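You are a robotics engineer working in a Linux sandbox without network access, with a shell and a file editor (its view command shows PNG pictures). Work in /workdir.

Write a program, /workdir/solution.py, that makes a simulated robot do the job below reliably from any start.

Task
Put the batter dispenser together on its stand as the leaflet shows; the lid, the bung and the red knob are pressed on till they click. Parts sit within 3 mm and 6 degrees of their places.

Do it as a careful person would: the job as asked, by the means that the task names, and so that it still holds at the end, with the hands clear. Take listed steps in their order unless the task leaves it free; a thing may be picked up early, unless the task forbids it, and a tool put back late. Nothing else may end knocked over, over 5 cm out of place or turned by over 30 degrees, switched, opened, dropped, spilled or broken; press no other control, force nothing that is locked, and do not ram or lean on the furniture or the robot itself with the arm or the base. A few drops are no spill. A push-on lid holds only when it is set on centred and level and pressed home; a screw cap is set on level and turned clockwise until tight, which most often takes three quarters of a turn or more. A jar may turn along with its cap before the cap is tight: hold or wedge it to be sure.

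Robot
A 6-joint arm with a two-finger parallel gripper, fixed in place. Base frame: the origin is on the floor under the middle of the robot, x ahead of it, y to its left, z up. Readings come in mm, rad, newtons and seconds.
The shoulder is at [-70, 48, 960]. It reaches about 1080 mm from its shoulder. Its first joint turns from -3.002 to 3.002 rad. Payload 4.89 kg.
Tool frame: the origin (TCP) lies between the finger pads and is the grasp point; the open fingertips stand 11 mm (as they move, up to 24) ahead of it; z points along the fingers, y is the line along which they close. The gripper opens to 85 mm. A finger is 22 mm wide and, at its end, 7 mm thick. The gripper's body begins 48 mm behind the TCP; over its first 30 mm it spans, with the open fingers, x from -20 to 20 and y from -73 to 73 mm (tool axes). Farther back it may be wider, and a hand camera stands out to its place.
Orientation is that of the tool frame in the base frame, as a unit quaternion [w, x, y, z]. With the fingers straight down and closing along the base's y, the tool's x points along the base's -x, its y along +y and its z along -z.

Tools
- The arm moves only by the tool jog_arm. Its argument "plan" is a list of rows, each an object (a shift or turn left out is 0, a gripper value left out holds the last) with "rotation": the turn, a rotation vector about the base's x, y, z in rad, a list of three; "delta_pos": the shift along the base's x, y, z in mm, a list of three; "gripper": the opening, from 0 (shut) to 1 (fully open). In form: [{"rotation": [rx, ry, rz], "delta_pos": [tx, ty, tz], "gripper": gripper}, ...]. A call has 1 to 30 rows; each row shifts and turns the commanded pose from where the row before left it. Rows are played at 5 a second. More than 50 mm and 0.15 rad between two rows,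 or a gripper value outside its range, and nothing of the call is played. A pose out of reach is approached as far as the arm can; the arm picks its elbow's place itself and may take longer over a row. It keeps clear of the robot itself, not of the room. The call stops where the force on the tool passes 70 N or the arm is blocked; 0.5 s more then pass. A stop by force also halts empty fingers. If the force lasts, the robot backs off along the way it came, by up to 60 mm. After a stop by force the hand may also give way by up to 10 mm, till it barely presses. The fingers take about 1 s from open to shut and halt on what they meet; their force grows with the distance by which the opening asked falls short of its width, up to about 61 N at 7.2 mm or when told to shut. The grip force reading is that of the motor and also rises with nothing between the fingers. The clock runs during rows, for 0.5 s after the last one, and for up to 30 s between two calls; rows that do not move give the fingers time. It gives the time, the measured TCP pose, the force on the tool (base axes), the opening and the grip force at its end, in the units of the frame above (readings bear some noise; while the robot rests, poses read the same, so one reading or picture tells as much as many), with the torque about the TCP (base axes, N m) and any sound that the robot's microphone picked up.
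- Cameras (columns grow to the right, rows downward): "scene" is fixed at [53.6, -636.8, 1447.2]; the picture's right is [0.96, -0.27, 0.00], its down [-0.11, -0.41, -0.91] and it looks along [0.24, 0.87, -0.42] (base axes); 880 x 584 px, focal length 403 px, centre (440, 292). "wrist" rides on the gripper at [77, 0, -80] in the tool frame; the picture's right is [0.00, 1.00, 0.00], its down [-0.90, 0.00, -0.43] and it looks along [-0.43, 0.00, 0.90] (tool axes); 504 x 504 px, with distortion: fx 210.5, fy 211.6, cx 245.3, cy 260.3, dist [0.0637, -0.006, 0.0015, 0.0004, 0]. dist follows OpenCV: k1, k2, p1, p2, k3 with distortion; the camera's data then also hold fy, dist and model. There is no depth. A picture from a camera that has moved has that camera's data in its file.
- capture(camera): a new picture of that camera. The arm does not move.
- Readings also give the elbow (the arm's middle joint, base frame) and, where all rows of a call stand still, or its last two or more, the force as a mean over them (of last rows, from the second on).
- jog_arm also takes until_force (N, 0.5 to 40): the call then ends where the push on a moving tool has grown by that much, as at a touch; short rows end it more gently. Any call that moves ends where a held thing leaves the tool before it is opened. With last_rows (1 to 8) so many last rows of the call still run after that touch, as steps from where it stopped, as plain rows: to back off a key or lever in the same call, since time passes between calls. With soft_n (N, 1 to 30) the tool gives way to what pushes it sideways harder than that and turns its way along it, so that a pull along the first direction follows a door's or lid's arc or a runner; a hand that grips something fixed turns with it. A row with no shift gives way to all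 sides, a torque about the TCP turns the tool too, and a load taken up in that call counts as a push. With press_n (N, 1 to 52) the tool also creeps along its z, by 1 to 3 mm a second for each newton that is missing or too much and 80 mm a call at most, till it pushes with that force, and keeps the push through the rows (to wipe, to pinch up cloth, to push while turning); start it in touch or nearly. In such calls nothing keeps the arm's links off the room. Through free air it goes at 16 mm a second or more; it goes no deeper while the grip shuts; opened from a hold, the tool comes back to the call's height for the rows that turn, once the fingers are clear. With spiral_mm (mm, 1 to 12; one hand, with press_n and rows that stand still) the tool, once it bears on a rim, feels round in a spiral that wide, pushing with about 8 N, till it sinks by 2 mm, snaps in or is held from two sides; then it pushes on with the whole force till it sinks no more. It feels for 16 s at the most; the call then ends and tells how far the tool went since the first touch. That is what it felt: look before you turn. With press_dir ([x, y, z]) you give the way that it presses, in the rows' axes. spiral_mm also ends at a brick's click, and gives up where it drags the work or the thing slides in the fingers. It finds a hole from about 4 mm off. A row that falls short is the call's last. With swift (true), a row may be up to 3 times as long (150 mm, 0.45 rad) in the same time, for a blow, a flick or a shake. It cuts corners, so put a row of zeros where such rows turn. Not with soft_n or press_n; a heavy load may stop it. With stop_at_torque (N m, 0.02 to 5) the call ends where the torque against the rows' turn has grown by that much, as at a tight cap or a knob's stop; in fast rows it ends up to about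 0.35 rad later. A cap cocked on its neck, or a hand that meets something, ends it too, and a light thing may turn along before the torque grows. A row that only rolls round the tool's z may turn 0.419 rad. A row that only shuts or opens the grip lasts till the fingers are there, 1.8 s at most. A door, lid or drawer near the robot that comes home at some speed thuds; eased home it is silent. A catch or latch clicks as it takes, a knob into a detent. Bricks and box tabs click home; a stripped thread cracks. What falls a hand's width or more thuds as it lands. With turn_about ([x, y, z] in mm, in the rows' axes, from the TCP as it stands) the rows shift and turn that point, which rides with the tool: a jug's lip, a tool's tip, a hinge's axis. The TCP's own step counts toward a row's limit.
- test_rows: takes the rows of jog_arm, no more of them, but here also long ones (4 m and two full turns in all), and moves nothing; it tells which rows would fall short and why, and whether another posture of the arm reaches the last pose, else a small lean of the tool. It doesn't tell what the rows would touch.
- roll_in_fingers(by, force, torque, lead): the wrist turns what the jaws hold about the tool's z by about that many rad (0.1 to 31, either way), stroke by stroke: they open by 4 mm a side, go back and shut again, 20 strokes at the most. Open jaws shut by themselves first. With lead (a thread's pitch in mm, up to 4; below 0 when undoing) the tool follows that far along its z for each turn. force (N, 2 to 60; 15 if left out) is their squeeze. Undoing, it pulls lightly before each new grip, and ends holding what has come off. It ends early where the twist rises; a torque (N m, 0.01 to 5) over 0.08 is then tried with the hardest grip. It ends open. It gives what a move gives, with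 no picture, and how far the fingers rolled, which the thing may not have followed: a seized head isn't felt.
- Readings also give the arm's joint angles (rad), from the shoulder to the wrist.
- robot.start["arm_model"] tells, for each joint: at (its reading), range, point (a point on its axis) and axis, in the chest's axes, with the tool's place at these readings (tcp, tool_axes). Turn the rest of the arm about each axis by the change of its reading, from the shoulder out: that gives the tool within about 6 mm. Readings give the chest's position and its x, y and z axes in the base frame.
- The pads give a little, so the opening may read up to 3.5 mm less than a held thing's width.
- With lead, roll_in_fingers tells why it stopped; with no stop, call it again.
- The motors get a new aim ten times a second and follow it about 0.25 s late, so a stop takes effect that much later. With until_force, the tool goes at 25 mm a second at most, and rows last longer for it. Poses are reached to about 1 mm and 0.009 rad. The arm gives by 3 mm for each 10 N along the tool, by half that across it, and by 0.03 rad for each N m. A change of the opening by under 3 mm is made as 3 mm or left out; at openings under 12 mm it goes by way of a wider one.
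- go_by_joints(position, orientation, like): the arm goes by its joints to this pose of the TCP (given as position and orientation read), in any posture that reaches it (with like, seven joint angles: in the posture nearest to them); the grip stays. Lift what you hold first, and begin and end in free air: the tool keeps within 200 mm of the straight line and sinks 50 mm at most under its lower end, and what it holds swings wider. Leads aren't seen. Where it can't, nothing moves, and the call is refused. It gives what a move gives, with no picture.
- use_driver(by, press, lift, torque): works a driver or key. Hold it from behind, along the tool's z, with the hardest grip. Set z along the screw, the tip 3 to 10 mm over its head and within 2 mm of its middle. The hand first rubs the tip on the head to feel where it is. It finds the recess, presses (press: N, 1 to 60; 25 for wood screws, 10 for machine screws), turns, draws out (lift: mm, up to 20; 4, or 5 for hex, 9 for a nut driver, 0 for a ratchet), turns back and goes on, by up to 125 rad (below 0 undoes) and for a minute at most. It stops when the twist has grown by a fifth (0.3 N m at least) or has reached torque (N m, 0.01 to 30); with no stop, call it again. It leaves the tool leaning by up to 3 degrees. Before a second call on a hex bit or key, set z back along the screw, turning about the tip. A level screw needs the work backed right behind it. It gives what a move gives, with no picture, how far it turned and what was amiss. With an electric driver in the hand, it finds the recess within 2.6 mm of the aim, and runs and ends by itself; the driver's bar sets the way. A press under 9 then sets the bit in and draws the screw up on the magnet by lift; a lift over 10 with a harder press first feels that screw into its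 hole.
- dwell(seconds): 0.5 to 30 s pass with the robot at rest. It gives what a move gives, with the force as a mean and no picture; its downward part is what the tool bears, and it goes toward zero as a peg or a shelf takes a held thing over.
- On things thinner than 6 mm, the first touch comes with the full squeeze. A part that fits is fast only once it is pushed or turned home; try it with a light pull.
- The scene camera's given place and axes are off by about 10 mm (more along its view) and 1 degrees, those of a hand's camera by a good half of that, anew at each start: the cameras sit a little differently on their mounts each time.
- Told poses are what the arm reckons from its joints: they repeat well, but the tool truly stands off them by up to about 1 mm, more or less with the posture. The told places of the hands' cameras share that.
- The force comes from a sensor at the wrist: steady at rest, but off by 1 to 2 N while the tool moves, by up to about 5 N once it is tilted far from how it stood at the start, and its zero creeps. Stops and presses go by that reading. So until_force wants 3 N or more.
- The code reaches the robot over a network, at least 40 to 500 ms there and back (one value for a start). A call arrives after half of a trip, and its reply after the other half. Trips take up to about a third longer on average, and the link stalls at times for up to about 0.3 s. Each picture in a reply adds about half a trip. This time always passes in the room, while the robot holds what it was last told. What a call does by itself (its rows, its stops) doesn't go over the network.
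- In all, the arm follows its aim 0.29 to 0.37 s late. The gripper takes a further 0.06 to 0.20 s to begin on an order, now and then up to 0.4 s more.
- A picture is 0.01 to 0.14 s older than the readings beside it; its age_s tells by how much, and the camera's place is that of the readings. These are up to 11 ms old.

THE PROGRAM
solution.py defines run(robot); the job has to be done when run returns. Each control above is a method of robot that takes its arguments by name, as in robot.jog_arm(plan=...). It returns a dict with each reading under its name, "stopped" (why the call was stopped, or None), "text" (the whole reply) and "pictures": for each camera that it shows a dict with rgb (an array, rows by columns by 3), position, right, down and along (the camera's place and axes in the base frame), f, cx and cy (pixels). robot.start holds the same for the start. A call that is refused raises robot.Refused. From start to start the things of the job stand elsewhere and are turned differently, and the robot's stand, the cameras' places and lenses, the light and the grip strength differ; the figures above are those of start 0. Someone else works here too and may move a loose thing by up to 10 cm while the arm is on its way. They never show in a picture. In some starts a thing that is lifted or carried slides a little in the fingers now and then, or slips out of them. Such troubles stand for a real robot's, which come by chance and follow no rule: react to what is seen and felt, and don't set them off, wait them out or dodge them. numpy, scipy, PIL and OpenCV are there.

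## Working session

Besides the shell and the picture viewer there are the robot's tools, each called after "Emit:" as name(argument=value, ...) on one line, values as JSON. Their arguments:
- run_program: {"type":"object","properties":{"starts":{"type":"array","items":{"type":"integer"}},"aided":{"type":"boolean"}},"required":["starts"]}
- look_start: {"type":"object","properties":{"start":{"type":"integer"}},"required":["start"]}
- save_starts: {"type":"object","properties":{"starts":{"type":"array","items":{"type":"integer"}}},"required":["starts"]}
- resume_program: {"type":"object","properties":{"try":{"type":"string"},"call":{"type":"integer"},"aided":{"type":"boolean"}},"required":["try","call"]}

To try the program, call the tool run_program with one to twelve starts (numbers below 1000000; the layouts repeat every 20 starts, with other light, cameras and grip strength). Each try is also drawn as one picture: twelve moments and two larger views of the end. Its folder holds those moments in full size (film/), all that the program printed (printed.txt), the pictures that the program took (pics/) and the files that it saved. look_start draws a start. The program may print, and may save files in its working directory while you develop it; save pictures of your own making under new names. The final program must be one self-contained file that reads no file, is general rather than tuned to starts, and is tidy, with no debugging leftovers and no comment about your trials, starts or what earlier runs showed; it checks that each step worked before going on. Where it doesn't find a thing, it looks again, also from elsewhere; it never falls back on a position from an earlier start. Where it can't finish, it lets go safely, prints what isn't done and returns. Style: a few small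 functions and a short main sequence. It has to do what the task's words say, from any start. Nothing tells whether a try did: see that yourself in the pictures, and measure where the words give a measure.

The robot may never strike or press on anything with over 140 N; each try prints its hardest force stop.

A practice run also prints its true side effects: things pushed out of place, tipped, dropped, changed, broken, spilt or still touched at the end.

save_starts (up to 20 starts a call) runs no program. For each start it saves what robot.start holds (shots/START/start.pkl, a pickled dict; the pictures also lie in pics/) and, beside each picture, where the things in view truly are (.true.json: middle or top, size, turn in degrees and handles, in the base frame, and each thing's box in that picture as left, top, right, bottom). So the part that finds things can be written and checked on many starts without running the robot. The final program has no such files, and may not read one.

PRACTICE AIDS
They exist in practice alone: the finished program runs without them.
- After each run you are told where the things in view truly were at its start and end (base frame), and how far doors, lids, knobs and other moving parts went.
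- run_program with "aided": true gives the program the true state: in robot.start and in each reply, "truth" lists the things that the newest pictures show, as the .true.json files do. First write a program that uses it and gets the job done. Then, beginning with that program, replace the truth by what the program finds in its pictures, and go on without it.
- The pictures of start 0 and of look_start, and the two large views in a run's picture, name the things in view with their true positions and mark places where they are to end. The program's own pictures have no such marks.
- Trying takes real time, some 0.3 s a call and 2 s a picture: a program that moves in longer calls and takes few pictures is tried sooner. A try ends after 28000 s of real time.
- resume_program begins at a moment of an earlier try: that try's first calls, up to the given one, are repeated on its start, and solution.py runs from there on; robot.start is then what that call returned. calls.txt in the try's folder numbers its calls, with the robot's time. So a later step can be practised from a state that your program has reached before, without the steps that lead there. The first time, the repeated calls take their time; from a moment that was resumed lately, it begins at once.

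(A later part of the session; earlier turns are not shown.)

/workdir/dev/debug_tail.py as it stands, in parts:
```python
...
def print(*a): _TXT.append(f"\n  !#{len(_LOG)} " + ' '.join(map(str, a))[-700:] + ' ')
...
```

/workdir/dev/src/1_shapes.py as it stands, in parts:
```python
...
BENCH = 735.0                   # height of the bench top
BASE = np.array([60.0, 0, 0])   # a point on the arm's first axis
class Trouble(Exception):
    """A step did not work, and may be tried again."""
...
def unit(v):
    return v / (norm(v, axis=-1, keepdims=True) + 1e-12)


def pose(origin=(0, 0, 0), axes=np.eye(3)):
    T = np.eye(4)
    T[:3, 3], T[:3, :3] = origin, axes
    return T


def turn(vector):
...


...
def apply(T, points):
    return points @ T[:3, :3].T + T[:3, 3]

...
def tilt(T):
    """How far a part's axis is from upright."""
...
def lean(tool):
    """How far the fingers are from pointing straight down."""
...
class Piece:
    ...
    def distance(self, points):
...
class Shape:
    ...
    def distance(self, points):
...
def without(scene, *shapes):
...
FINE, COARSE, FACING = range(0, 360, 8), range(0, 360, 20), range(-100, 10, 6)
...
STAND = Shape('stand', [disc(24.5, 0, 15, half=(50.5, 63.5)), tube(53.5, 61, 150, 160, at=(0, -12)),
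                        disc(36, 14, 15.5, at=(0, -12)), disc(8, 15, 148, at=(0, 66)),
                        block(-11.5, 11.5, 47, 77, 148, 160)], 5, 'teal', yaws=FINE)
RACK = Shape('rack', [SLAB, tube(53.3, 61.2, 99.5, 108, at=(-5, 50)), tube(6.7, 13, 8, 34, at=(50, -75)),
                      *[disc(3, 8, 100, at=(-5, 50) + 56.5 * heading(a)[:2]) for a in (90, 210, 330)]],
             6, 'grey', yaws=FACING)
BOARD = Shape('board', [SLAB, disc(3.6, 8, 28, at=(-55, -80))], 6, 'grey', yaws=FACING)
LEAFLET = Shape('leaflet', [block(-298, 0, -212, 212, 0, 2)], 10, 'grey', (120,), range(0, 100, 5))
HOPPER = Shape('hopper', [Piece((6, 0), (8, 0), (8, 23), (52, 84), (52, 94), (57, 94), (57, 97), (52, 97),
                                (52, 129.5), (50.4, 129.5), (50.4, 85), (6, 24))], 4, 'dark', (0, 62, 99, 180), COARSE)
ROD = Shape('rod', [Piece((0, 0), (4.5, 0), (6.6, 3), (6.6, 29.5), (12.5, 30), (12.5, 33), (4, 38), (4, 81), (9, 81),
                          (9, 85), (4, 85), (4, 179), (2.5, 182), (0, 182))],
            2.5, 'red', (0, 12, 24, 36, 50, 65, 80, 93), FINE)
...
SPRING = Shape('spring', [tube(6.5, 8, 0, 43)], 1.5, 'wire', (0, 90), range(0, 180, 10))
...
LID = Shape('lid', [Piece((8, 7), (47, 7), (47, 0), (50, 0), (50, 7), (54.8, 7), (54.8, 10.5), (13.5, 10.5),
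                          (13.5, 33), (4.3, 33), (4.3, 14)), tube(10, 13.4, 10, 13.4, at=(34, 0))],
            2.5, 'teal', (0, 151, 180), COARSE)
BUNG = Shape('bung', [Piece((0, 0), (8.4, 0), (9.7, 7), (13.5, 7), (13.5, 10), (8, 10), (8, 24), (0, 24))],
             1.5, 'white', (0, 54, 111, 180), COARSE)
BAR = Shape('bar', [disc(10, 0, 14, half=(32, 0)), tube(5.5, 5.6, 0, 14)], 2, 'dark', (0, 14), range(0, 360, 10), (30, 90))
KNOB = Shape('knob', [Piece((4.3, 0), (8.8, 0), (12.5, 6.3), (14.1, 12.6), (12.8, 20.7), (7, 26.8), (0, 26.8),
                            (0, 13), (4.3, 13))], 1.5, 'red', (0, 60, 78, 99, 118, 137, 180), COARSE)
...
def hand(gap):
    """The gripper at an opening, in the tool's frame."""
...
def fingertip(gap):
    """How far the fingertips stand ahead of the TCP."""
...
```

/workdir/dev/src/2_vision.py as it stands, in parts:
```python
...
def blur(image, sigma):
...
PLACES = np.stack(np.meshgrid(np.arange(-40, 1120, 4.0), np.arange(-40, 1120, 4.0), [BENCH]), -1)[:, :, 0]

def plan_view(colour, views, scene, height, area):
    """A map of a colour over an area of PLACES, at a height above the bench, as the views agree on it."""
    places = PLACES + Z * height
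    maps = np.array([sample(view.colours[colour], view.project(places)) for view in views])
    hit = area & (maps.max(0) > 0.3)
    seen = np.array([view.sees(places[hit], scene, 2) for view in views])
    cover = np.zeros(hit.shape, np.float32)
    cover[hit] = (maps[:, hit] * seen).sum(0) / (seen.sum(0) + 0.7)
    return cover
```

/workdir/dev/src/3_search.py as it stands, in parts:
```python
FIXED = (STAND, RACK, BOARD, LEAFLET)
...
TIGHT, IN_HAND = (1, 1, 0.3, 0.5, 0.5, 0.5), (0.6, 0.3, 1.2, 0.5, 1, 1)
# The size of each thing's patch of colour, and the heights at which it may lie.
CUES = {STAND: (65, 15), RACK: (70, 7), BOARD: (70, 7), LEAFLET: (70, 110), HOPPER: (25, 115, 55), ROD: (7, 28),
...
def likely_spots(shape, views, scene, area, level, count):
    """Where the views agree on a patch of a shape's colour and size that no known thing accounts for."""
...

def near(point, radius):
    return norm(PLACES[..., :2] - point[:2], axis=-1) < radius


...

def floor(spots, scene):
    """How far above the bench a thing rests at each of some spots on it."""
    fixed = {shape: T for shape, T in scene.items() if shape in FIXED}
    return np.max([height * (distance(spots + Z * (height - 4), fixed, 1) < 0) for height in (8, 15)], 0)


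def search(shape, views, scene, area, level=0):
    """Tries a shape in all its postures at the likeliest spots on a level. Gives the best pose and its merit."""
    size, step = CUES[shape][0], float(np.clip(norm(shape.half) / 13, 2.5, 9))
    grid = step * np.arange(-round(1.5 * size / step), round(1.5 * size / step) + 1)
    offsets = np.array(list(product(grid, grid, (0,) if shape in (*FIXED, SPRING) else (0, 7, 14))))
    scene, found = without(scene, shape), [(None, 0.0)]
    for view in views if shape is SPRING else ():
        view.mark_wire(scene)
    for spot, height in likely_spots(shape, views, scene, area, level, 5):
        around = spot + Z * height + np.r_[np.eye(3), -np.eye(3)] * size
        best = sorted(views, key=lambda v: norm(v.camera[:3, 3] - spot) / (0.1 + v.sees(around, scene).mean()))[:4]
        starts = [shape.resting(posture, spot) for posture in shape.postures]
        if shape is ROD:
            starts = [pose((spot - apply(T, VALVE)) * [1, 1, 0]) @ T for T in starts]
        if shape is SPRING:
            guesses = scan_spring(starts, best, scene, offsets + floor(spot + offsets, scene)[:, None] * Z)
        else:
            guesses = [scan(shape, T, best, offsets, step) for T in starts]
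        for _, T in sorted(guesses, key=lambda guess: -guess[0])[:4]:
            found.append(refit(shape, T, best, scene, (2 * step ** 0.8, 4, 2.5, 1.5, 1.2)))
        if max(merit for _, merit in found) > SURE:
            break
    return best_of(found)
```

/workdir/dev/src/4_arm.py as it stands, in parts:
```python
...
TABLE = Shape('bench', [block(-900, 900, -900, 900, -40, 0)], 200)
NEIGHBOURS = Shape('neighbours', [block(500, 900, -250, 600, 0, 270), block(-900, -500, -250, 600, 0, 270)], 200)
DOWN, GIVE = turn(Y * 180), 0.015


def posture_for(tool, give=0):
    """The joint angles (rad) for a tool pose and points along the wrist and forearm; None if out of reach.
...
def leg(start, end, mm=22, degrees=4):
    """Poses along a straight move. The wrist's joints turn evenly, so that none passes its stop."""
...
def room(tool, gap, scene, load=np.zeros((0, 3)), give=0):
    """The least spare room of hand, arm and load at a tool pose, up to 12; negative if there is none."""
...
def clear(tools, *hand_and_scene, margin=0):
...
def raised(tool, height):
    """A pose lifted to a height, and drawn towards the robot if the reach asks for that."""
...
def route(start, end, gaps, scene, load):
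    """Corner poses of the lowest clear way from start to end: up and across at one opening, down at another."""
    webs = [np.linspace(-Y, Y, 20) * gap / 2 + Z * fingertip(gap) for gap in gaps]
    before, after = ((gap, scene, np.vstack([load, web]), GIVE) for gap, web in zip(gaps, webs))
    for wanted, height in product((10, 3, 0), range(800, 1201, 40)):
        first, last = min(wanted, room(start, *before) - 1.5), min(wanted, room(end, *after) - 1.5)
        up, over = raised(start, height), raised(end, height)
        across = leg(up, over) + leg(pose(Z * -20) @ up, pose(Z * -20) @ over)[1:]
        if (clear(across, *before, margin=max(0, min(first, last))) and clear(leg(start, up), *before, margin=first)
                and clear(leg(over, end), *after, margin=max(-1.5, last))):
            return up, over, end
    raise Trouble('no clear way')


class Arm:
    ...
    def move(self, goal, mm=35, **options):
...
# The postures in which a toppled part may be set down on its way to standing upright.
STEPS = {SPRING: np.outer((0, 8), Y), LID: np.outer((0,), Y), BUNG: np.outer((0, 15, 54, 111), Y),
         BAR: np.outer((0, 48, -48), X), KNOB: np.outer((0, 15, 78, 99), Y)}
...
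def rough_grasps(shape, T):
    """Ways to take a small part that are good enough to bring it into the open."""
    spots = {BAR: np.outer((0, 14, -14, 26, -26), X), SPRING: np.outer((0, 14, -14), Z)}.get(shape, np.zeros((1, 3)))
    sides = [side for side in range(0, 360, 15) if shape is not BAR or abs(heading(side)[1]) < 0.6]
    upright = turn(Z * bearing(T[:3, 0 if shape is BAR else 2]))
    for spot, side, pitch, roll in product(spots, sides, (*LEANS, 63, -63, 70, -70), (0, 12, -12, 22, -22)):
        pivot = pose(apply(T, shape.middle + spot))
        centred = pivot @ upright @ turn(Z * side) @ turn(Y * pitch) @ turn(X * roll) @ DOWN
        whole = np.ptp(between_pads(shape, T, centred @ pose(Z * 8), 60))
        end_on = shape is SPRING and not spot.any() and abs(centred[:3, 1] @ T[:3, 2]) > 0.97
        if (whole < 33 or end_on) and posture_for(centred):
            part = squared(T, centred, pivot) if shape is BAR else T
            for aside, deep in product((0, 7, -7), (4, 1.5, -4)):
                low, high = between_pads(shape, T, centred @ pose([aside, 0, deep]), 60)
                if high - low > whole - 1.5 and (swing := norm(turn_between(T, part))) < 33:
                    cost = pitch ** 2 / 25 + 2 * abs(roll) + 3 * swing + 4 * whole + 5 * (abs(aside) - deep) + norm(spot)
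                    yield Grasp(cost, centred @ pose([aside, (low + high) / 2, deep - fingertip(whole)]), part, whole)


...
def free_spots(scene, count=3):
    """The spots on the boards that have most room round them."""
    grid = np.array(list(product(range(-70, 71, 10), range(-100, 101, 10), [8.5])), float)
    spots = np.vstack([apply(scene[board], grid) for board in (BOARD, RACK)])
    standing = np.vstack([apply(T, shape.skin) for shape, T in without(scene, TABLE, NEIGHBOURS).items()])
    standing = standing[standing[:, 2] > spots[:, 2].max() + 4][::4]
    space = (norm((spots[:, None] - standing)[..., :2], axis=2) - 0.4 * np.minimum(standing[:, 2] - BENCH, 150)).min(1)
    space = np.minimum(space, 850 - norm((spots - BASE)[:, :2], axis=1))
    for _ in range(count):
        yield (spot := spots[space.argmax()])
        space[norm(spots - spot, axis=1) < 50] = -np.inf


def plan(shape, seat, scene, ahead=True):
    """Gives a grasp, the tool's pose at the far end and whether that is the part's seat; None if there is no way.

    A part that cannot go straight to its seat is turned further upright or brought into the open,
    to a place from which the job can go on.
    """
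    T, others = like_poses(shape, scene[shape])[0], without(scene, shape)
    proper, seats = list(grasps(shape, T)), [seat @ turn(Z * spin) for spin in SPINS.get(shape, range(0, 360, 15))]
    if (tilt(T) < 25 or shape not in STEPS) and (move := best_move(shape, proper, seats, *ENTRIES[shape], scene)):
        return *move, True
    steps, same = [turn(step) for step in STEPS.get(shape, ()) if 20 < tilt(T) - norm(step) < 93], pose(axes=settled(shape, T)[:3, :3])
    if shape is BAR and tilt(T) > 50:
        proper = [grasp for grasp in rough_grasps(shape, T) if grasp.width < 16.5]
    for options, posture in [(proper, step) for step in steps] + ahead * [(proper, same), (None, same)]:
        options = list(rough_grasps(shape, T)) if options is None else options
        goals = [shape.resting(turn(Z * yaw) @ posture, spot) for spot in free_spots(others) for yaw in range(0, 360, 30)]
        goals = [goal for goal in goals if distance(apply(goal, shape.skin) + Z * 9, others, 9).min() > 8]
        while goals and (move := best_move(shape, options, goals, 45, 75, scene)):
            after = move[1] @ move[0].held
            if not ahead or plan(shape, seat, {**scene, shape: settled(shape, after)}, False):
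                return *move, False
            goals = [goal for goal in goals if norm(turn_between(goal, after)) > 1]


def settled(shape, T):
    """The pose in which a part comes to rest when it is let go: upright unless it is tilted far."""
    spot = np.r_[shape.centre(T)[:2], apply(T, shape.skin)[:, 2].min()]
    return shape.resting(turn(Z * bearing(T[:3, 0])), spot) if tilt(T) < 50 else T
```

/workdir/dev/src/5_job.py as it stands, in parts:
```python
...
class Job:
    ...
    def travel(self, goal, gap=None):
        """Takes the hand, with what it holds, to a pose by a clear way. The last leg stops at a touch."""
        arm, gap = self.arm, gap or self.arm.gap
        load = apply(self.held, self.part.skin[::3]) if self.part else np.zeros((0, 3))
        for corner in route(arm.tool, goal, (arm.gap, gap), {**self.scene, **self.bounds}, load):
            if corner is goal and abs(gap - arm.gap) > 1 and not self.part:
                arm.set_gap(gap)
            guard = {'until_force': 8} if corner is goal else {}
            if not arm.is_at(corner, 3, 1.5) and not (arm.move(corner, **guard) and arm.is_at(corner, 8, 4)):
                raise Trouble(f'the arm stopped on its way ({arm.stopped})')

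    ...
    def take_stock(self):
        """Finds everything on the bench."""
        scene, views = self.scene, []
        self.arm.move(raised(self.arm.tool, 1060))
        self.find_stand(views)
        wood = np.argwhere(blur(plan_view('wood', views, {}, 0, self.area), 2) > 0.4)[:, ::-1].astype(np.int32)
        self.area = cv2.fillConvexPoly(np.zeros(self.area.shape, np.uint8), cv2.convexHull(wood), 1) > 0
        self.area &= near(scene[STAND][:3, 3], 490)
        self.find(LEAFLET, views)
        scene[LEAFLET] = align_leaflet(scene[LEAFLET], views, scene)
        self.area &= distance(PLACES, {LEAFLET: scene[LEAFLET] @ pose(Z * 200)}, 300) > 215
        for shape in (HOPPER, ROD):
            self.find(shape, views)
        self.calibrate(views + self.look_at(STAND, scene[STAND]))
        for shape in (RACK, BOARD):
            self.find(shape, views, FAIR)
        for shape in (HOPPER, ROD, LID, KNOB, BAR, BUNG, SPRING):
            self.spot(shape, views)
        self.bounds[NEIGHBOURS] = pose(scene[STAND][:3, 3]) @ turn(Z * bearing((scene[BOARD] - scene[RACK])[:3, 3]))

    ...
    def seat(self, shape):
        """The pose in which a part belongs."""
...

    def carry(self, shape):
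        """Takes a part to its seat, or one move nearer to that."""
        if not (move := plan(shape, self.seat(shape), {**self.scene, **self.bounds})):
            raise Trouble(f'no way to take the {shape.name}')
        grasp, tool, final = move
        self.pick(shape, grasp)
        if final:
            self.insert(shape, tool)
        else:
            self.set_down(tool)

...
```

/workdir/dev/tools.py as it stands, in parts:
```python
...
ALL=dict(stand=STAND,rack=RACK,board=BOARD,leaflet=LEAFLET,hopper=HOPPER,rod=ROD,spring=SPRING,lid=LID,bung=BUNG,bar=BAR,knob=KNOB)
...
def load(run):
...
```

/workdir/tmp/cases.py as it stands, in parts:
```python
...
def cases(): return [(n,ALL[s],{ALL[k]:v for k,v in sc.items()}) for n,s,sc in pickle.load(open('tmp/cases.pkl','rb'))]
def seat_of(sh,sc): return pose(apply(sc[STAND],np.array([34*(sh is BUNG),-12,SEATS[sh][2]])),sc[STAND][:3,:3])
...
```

```bash
cd /workdir && cp -r dev/src dev/src_027 && python - <<'E'
def edit(p,*pairs):
    s=open(p).read()
    for a,b in pairs:
        assert s.count(a)==1,(p,a,s.count(a))
        s=s.replace(a,b)
    open(p,'w').write(s)
edit('dev/src/1_shapes.py',("(6, 24))], 4, 'dark', (0, 62, 99, 180), COARSE)","(6, 24))], 4, 'grey', (0, 62, 99, 180), COARSE)"))
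edit('dev/src/2_vision.py',('''def plan_view(colour, views, scene, height, area):
    """A map of a colour over an area of PLACES, at a height above the bench, as the views agree on it."""
    places = PLACES + Z * height
''','''def plan_view(colour, views, scene, places, area):
    """A map of a colour over an area of some places, as the views agree on it."""
'''))
s=open('dev/src/3_search.py').read()
old=s[s.index("# The size of each thing's patch"):s.index("def near(point")]
fl=s[s.index("def floor(spots"):s.index("def search(")]
edit('dev/src/3_search.py',(fl,''),(old,'''# The size of each thing's patch of colour, and its height above the surface that it rests on.
CUES = {STAND: (65, 15), RACK: (70, 7), BOARD: (70, 7), LEAFLET: (70, 110), HOPPER: (30, 55), ROD: (7, 20),
        SPRING: (7, 11), LID: (22, 8), BUNG: (7, 11), BAR: (9, 10), KNOB: (8, 12)}


'''+fl+'''def likely_spots(shape, views, scene, area, level):
    """Where the views agree on a patch of a shape's colour and size that no known thing accounts for."""
    size, height = CUES[shape]
    ground = PLACES + Z * np.maximum(level, floor(PLACES, scene) * (shape not in FIXED))[..., None]
    hollow = [('dark', 110, 3)] if shape is HOPPER else []
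    for colour, height, count in hollow + [(shape.colour, height, 12 if hollow else 5)]:
        cover = blur(plan_view(colour, views, scene, ground + Z * height, area), size / 4)
        (yy, xy), (_, xx) = (np.gradient(d) for d in np.gradient(cover))
        patches = 0.03 * cover - (size / 4) ** 2 * (xx + yy + 0.7 * np.hypot(xx - yy, 2 * xy))
        for _ in range(count):
            best = np.unravel_index(patches.argmax(), patches.shape)
            if patches[best] > 0.02:
                yield PLACES[best] + Z * level, ground[best] + Z * height
            patches[near(PLACES[best], 2 * size + 8)] = 0


'''),("    for spot, height in likely_spots(shape, views, scene, area, level, 5):\n        around = spot + Z * height + np.r_","    for spot, patch in likely_spots(shape, views, scene, area, level):\n        around = patch + np.r_"),
("np.max([height * (distance(spots + Z * (height - 4), fixed, 1) < 0) for height in (8, 15)], 0)","np.max([height * (distance(spots + Z * (height - 4), fixed, 1) < 0) for height in (8, 15)], 0)"))
edit('dev/src/4_arm.py',("DOWN, GIVE = turn(Y * 180), 0.015\n","DOWN, GIVE = turn(Y * 180), 0.015\nHOME = pose(BASE) @ turn(Z * 50) @ pose([520, 0, 1100]) @ DOWN\n"),
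("product((10, 3, 0), range(800, 1201, 40))","product((10, 3, 0, -1.5), range(800, 1201, 40))"),
("for aside, deep in product((0, 7, -7), (4, 1.5, -4)):","for aside, deep in product((0, 7, -7), (4, 1.5)):"),
("STEPS = {SPRING:","STEPS = {HOPPER: np.outer((99,), Y), SPRING:"),
("if (tilt(T) < 25 or shape not in STEPS) and","if (tilt(T) < 25 or shape in (HOPPER, ROD)) and"),
('''def settled(shape, T):''','''def space_round(spots, scene):
    """How far some spots are from what stands up near them, the more so from tall things, and from the end of reach."""
    standing = np.vstack([apply(T, shape.skin) for shape, T in without(scene, TABLE, NEIGHBOURS).items()])
    standing = standing[standing[:, 2] > scene[BOARD][2, 3] + 12][::4]
    space = norm((spots[:, None] - standing)[..., :2], axis=2) - 0.4 * np.minimum(standing[:, 2] - BENCH, 150)
    return np.minimum(space.min(1), 850 - norm((spots - BASE)[:, :2], axis=1))


def strokes(shape, scene):
    """Directions in which a part can slide over what it lies on, each with how far; the best come first."""
    skin, centre, others = apply(scene[shape], shape.skin), shape.centre(scene[shape]), without(scene, shape)
    tight, found = min(0, distance(skin + Z * 3, others, 5).min()) - 1, []
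    for way in map(heading, range(0, 360, 15)):
        free = [distance(skin + Z * 3 + way * run, others, 5).min() > tight for run in range(5, 71, 5)]
        run = 5 * np.argmin(free + [False])
        found += [(way, length) for length in {run, run // 2} if length >= 20]
    gains = space_round(np.array([centre, *(centre + way * length for way, length in found)]), others)
    return [found[k] for k in np.argsort(-gains[1:]) if gains[k + 1] > gains[0] + 5]


def shove(shape, scene):
    """Tool poses by which the shut fingers push a part that cannot be gripped into the open; None if they cannot."""
    T, others = scene[shape], without(scene, shape)
    fingers, centre = hand(0).skin[hand(0).skin[:, 2] > 0], shape.centre(T)
    leans = sorted(product((0, 15, -15, 30, -30, 45, -45, 58, -58, 70, -70), (0, 15, -15, 30, -30)), key=norm)
    for (way, length), (pitch, roll), yaw in product(strokes(shape, scene), leans, range(0, 360, 20)):
        posture = turn(Z * yaw) @ turn(Y * pitch) @ turn(X * roll) @ DOWN @ pose(Z * -fingertip(0))
        through = pose(centre - Z * (2 + apply(posture, fingers)[:, 2].min())) @ posture
        if room(pose(way * (length - 25)) @ through, 0, others) < 0:
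            continue
        start = next(tool for back in range(10, 200, 4) if room(tool := pose(way * -back) @ through, 0, {shape: T}) > 2
                     or not posture_for(tool))
        end = pose(way * (length + 4)) @ start
        for out in (45 * Z, -110 * start[:3, 2]):
            hover, away = pose(out) @ start, pose(out) @ end
            if (clear(leg(start, end, 8) + leg(end, away, 8) + leg(away, raised(away, 1000)), 0, others)
                    and clear(leg(start, hover, 8) + leg(hover, raised(hover, 1000)), 0, scene)):
                return hover, start, end, away


def settled(shape, T):'''),
('''    standing = np.vstack([apply(T, shape.skin) for shape, T in without(scene, TABLE, NEIGHBOURS).items()])
    standing = standing[standing[:, 2] > spots[:, 2].max() + 4][::4]
    space = (norm((spots[:, None] - standing)[..., :2], axis=2) - 0.4 * np.minimum(standing[:, 2] - BENCH, 150)).min(1)
    space = np.minimum(space, 850 - norm((spots - BASE)[:, :2], axis=1))
''','''    space = space_round(spots, scene)
'''))
edit('dev/src/5_job.py',('''        arm, gap = self.arm, gap or self.arm.gap
''','''        arm, scene, gap = self.arm, {**self.scene, **self.bounds}, self.arm.gap if gap is None else gap
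'''),('''        for corner in route(arm.tool, goal, (arm.gap, gap), {**self.scene, **self.bounds}, load):
''','''        try:
            corners = route(arm.tool, goal, (arm.gap, gap), scene, load)
        except Trouble:
            corners = route(arm.tool, HOME, (arm.gap,) * 2, scene, load) + route(HOME, goal, (arm.gap, gap), scene, load)
        for corner in corners:
'''),("plan_view('wood', views, {}, 0, self.area)","plan_view('wood', views, {}, PLACES, self.area)"),
('''        if not (move := plan(shape, self.seat(shape), {**self.scene, **self.bounds})):
            raise Trouble(f'no way to take the {shape.name}')
''','''        if not (move := plan(shape, self.seat(shape), {**self.scene, **self.bounds})):
            return self.push_out(shape)
'''),('''    def carry(self, shape):''','''    def push_out(self, shape):
        """Slides a part into the open with the shut fingers."""
        if not (poses := shove(shape, {**self.scene, **self.bounds})):
            raise Trouble(f'no way to take the {shape.name}')
        arm, (hover, start, end, away) = self.arm, poses
        self.travel(hover, 0)
        if arm.move(start, 4, until_force=5):
            arm.move(end, 4, until_force=5)
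            self.scene[shape] = pose((arm.tool - start)[:3, 3]) @ self.scene[shape]
        arm.move(pose((away - end)[:3, 3]) @ arm.tool, 8, until_force=8)

    def carry(self, shape):'''))
E
cat > tmp/a.py <<'E'
from cases import *
if sys.argv[1]=='0':
  for a,b,g,sc,l in pickle.load(open('tmp/routes.pkl','rb')):
    sc={ALL[k]:v for k,v in sc.items()}
    try: route(a,b,g,sc,l);print('direct',end=' ')
    except Trouble:
        try: route(a,HOME,g,sc,l)+route(HOME,b,g,sc,l);print('home',end=' ')
        except Trouble: print('NONE',end=' ')
  print()
C=cases()
for i in map(int,sys.argv[1:]):
    n,sh,sc=C[i];out=[];t0=time.time()
    for k in range(4):
        m=plan(sh,seat_of(sh,sc),sc)
        if m:
            out.append(f"P{tilt(m[0].part):.0f}L{lean(m[0].tool):.0f}>{tilt(m[1]@m[0].held):.0f}L{lean(m[1]):.0f}")
            if m[2]: out.append('seat');break
            sc={**sc,sh:settled(sh,m[1]@m[0].held)};continue
        p=shove(sh,sc)
        if not p: out.append(f'NONE({len(strokes(sh,sc))})');break
        d=(p[2]-p[1])[:3,3];out.append(f"shove{(sc[NEIGHBOURS][:3,:3].T@d)[:2].round()}L{lean(p[1]):.0f}");sc={**sc,sh:pose(d-unit(d)*4)@sc[sh]}
    print(n,*out,f'{time.time()-t0:.0f}s',flush=True)
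E
timeout 570 dev/par.sh tmp/a.py 0 1 2 3 4 5 6 7 8 9 || cat tmp/outA.txt tmp/outB.txt
```

```text
direct direct home home direct direct direct home direct 
165bung shove[-26.  29.]L58 NONE(0) 45s
169bar shove[18. 72.]L15 shove[-38. -11.]L15 NONE(0) 193s
172knob NONE(0) 15s
173bar NONE(8) 25s
150spring shove[-39.  -2.]L30 P90L12>90L12 P90L36>0L54 P0L8>0L8 seat 46s
165bar NONE(0) 22s
172bar NONE(0) 13s
173lid shove[-22. -71.]L0 shove[ -3. -74.]L0 shove[ -3. -74.]L0 shove[ -3. -74.]L15 8s
178bar NONE(9) 33s
171hopper P179L41>99L39 P99L57>0L43 seat 16s
```

```bash
cd /workdir; wc -l dev/src/*; cat dev/build.sh
```

```text
  243 dev/src/1_shapes.py
  200 dev/src/2_vision.py
   99 dev/src/3_search.py
  355 dev/src/4_arm.py
  417 dev/src/5_job.py
 1314 total
#!/bin/bash
cd /workdir; cat dev/src/*.py > dev/main.py
if [ "$1" = clean ]; then cp dev/main.py solution.py; else cat dev/main.py dev/debug_tail.py > solution.py; fi
if [ "$1" = drop ]; then echo "_DROP = dict($2)" >> solution.py; cat dev/drops.py >> solution.py; fi
if [ "$1" = drop2 ]; then echo "_DROP = dict($2)" >> solution.py; cat dev/drops2.py >> solution.py; fi
python -c "import solution" && wc -l solution.py
```

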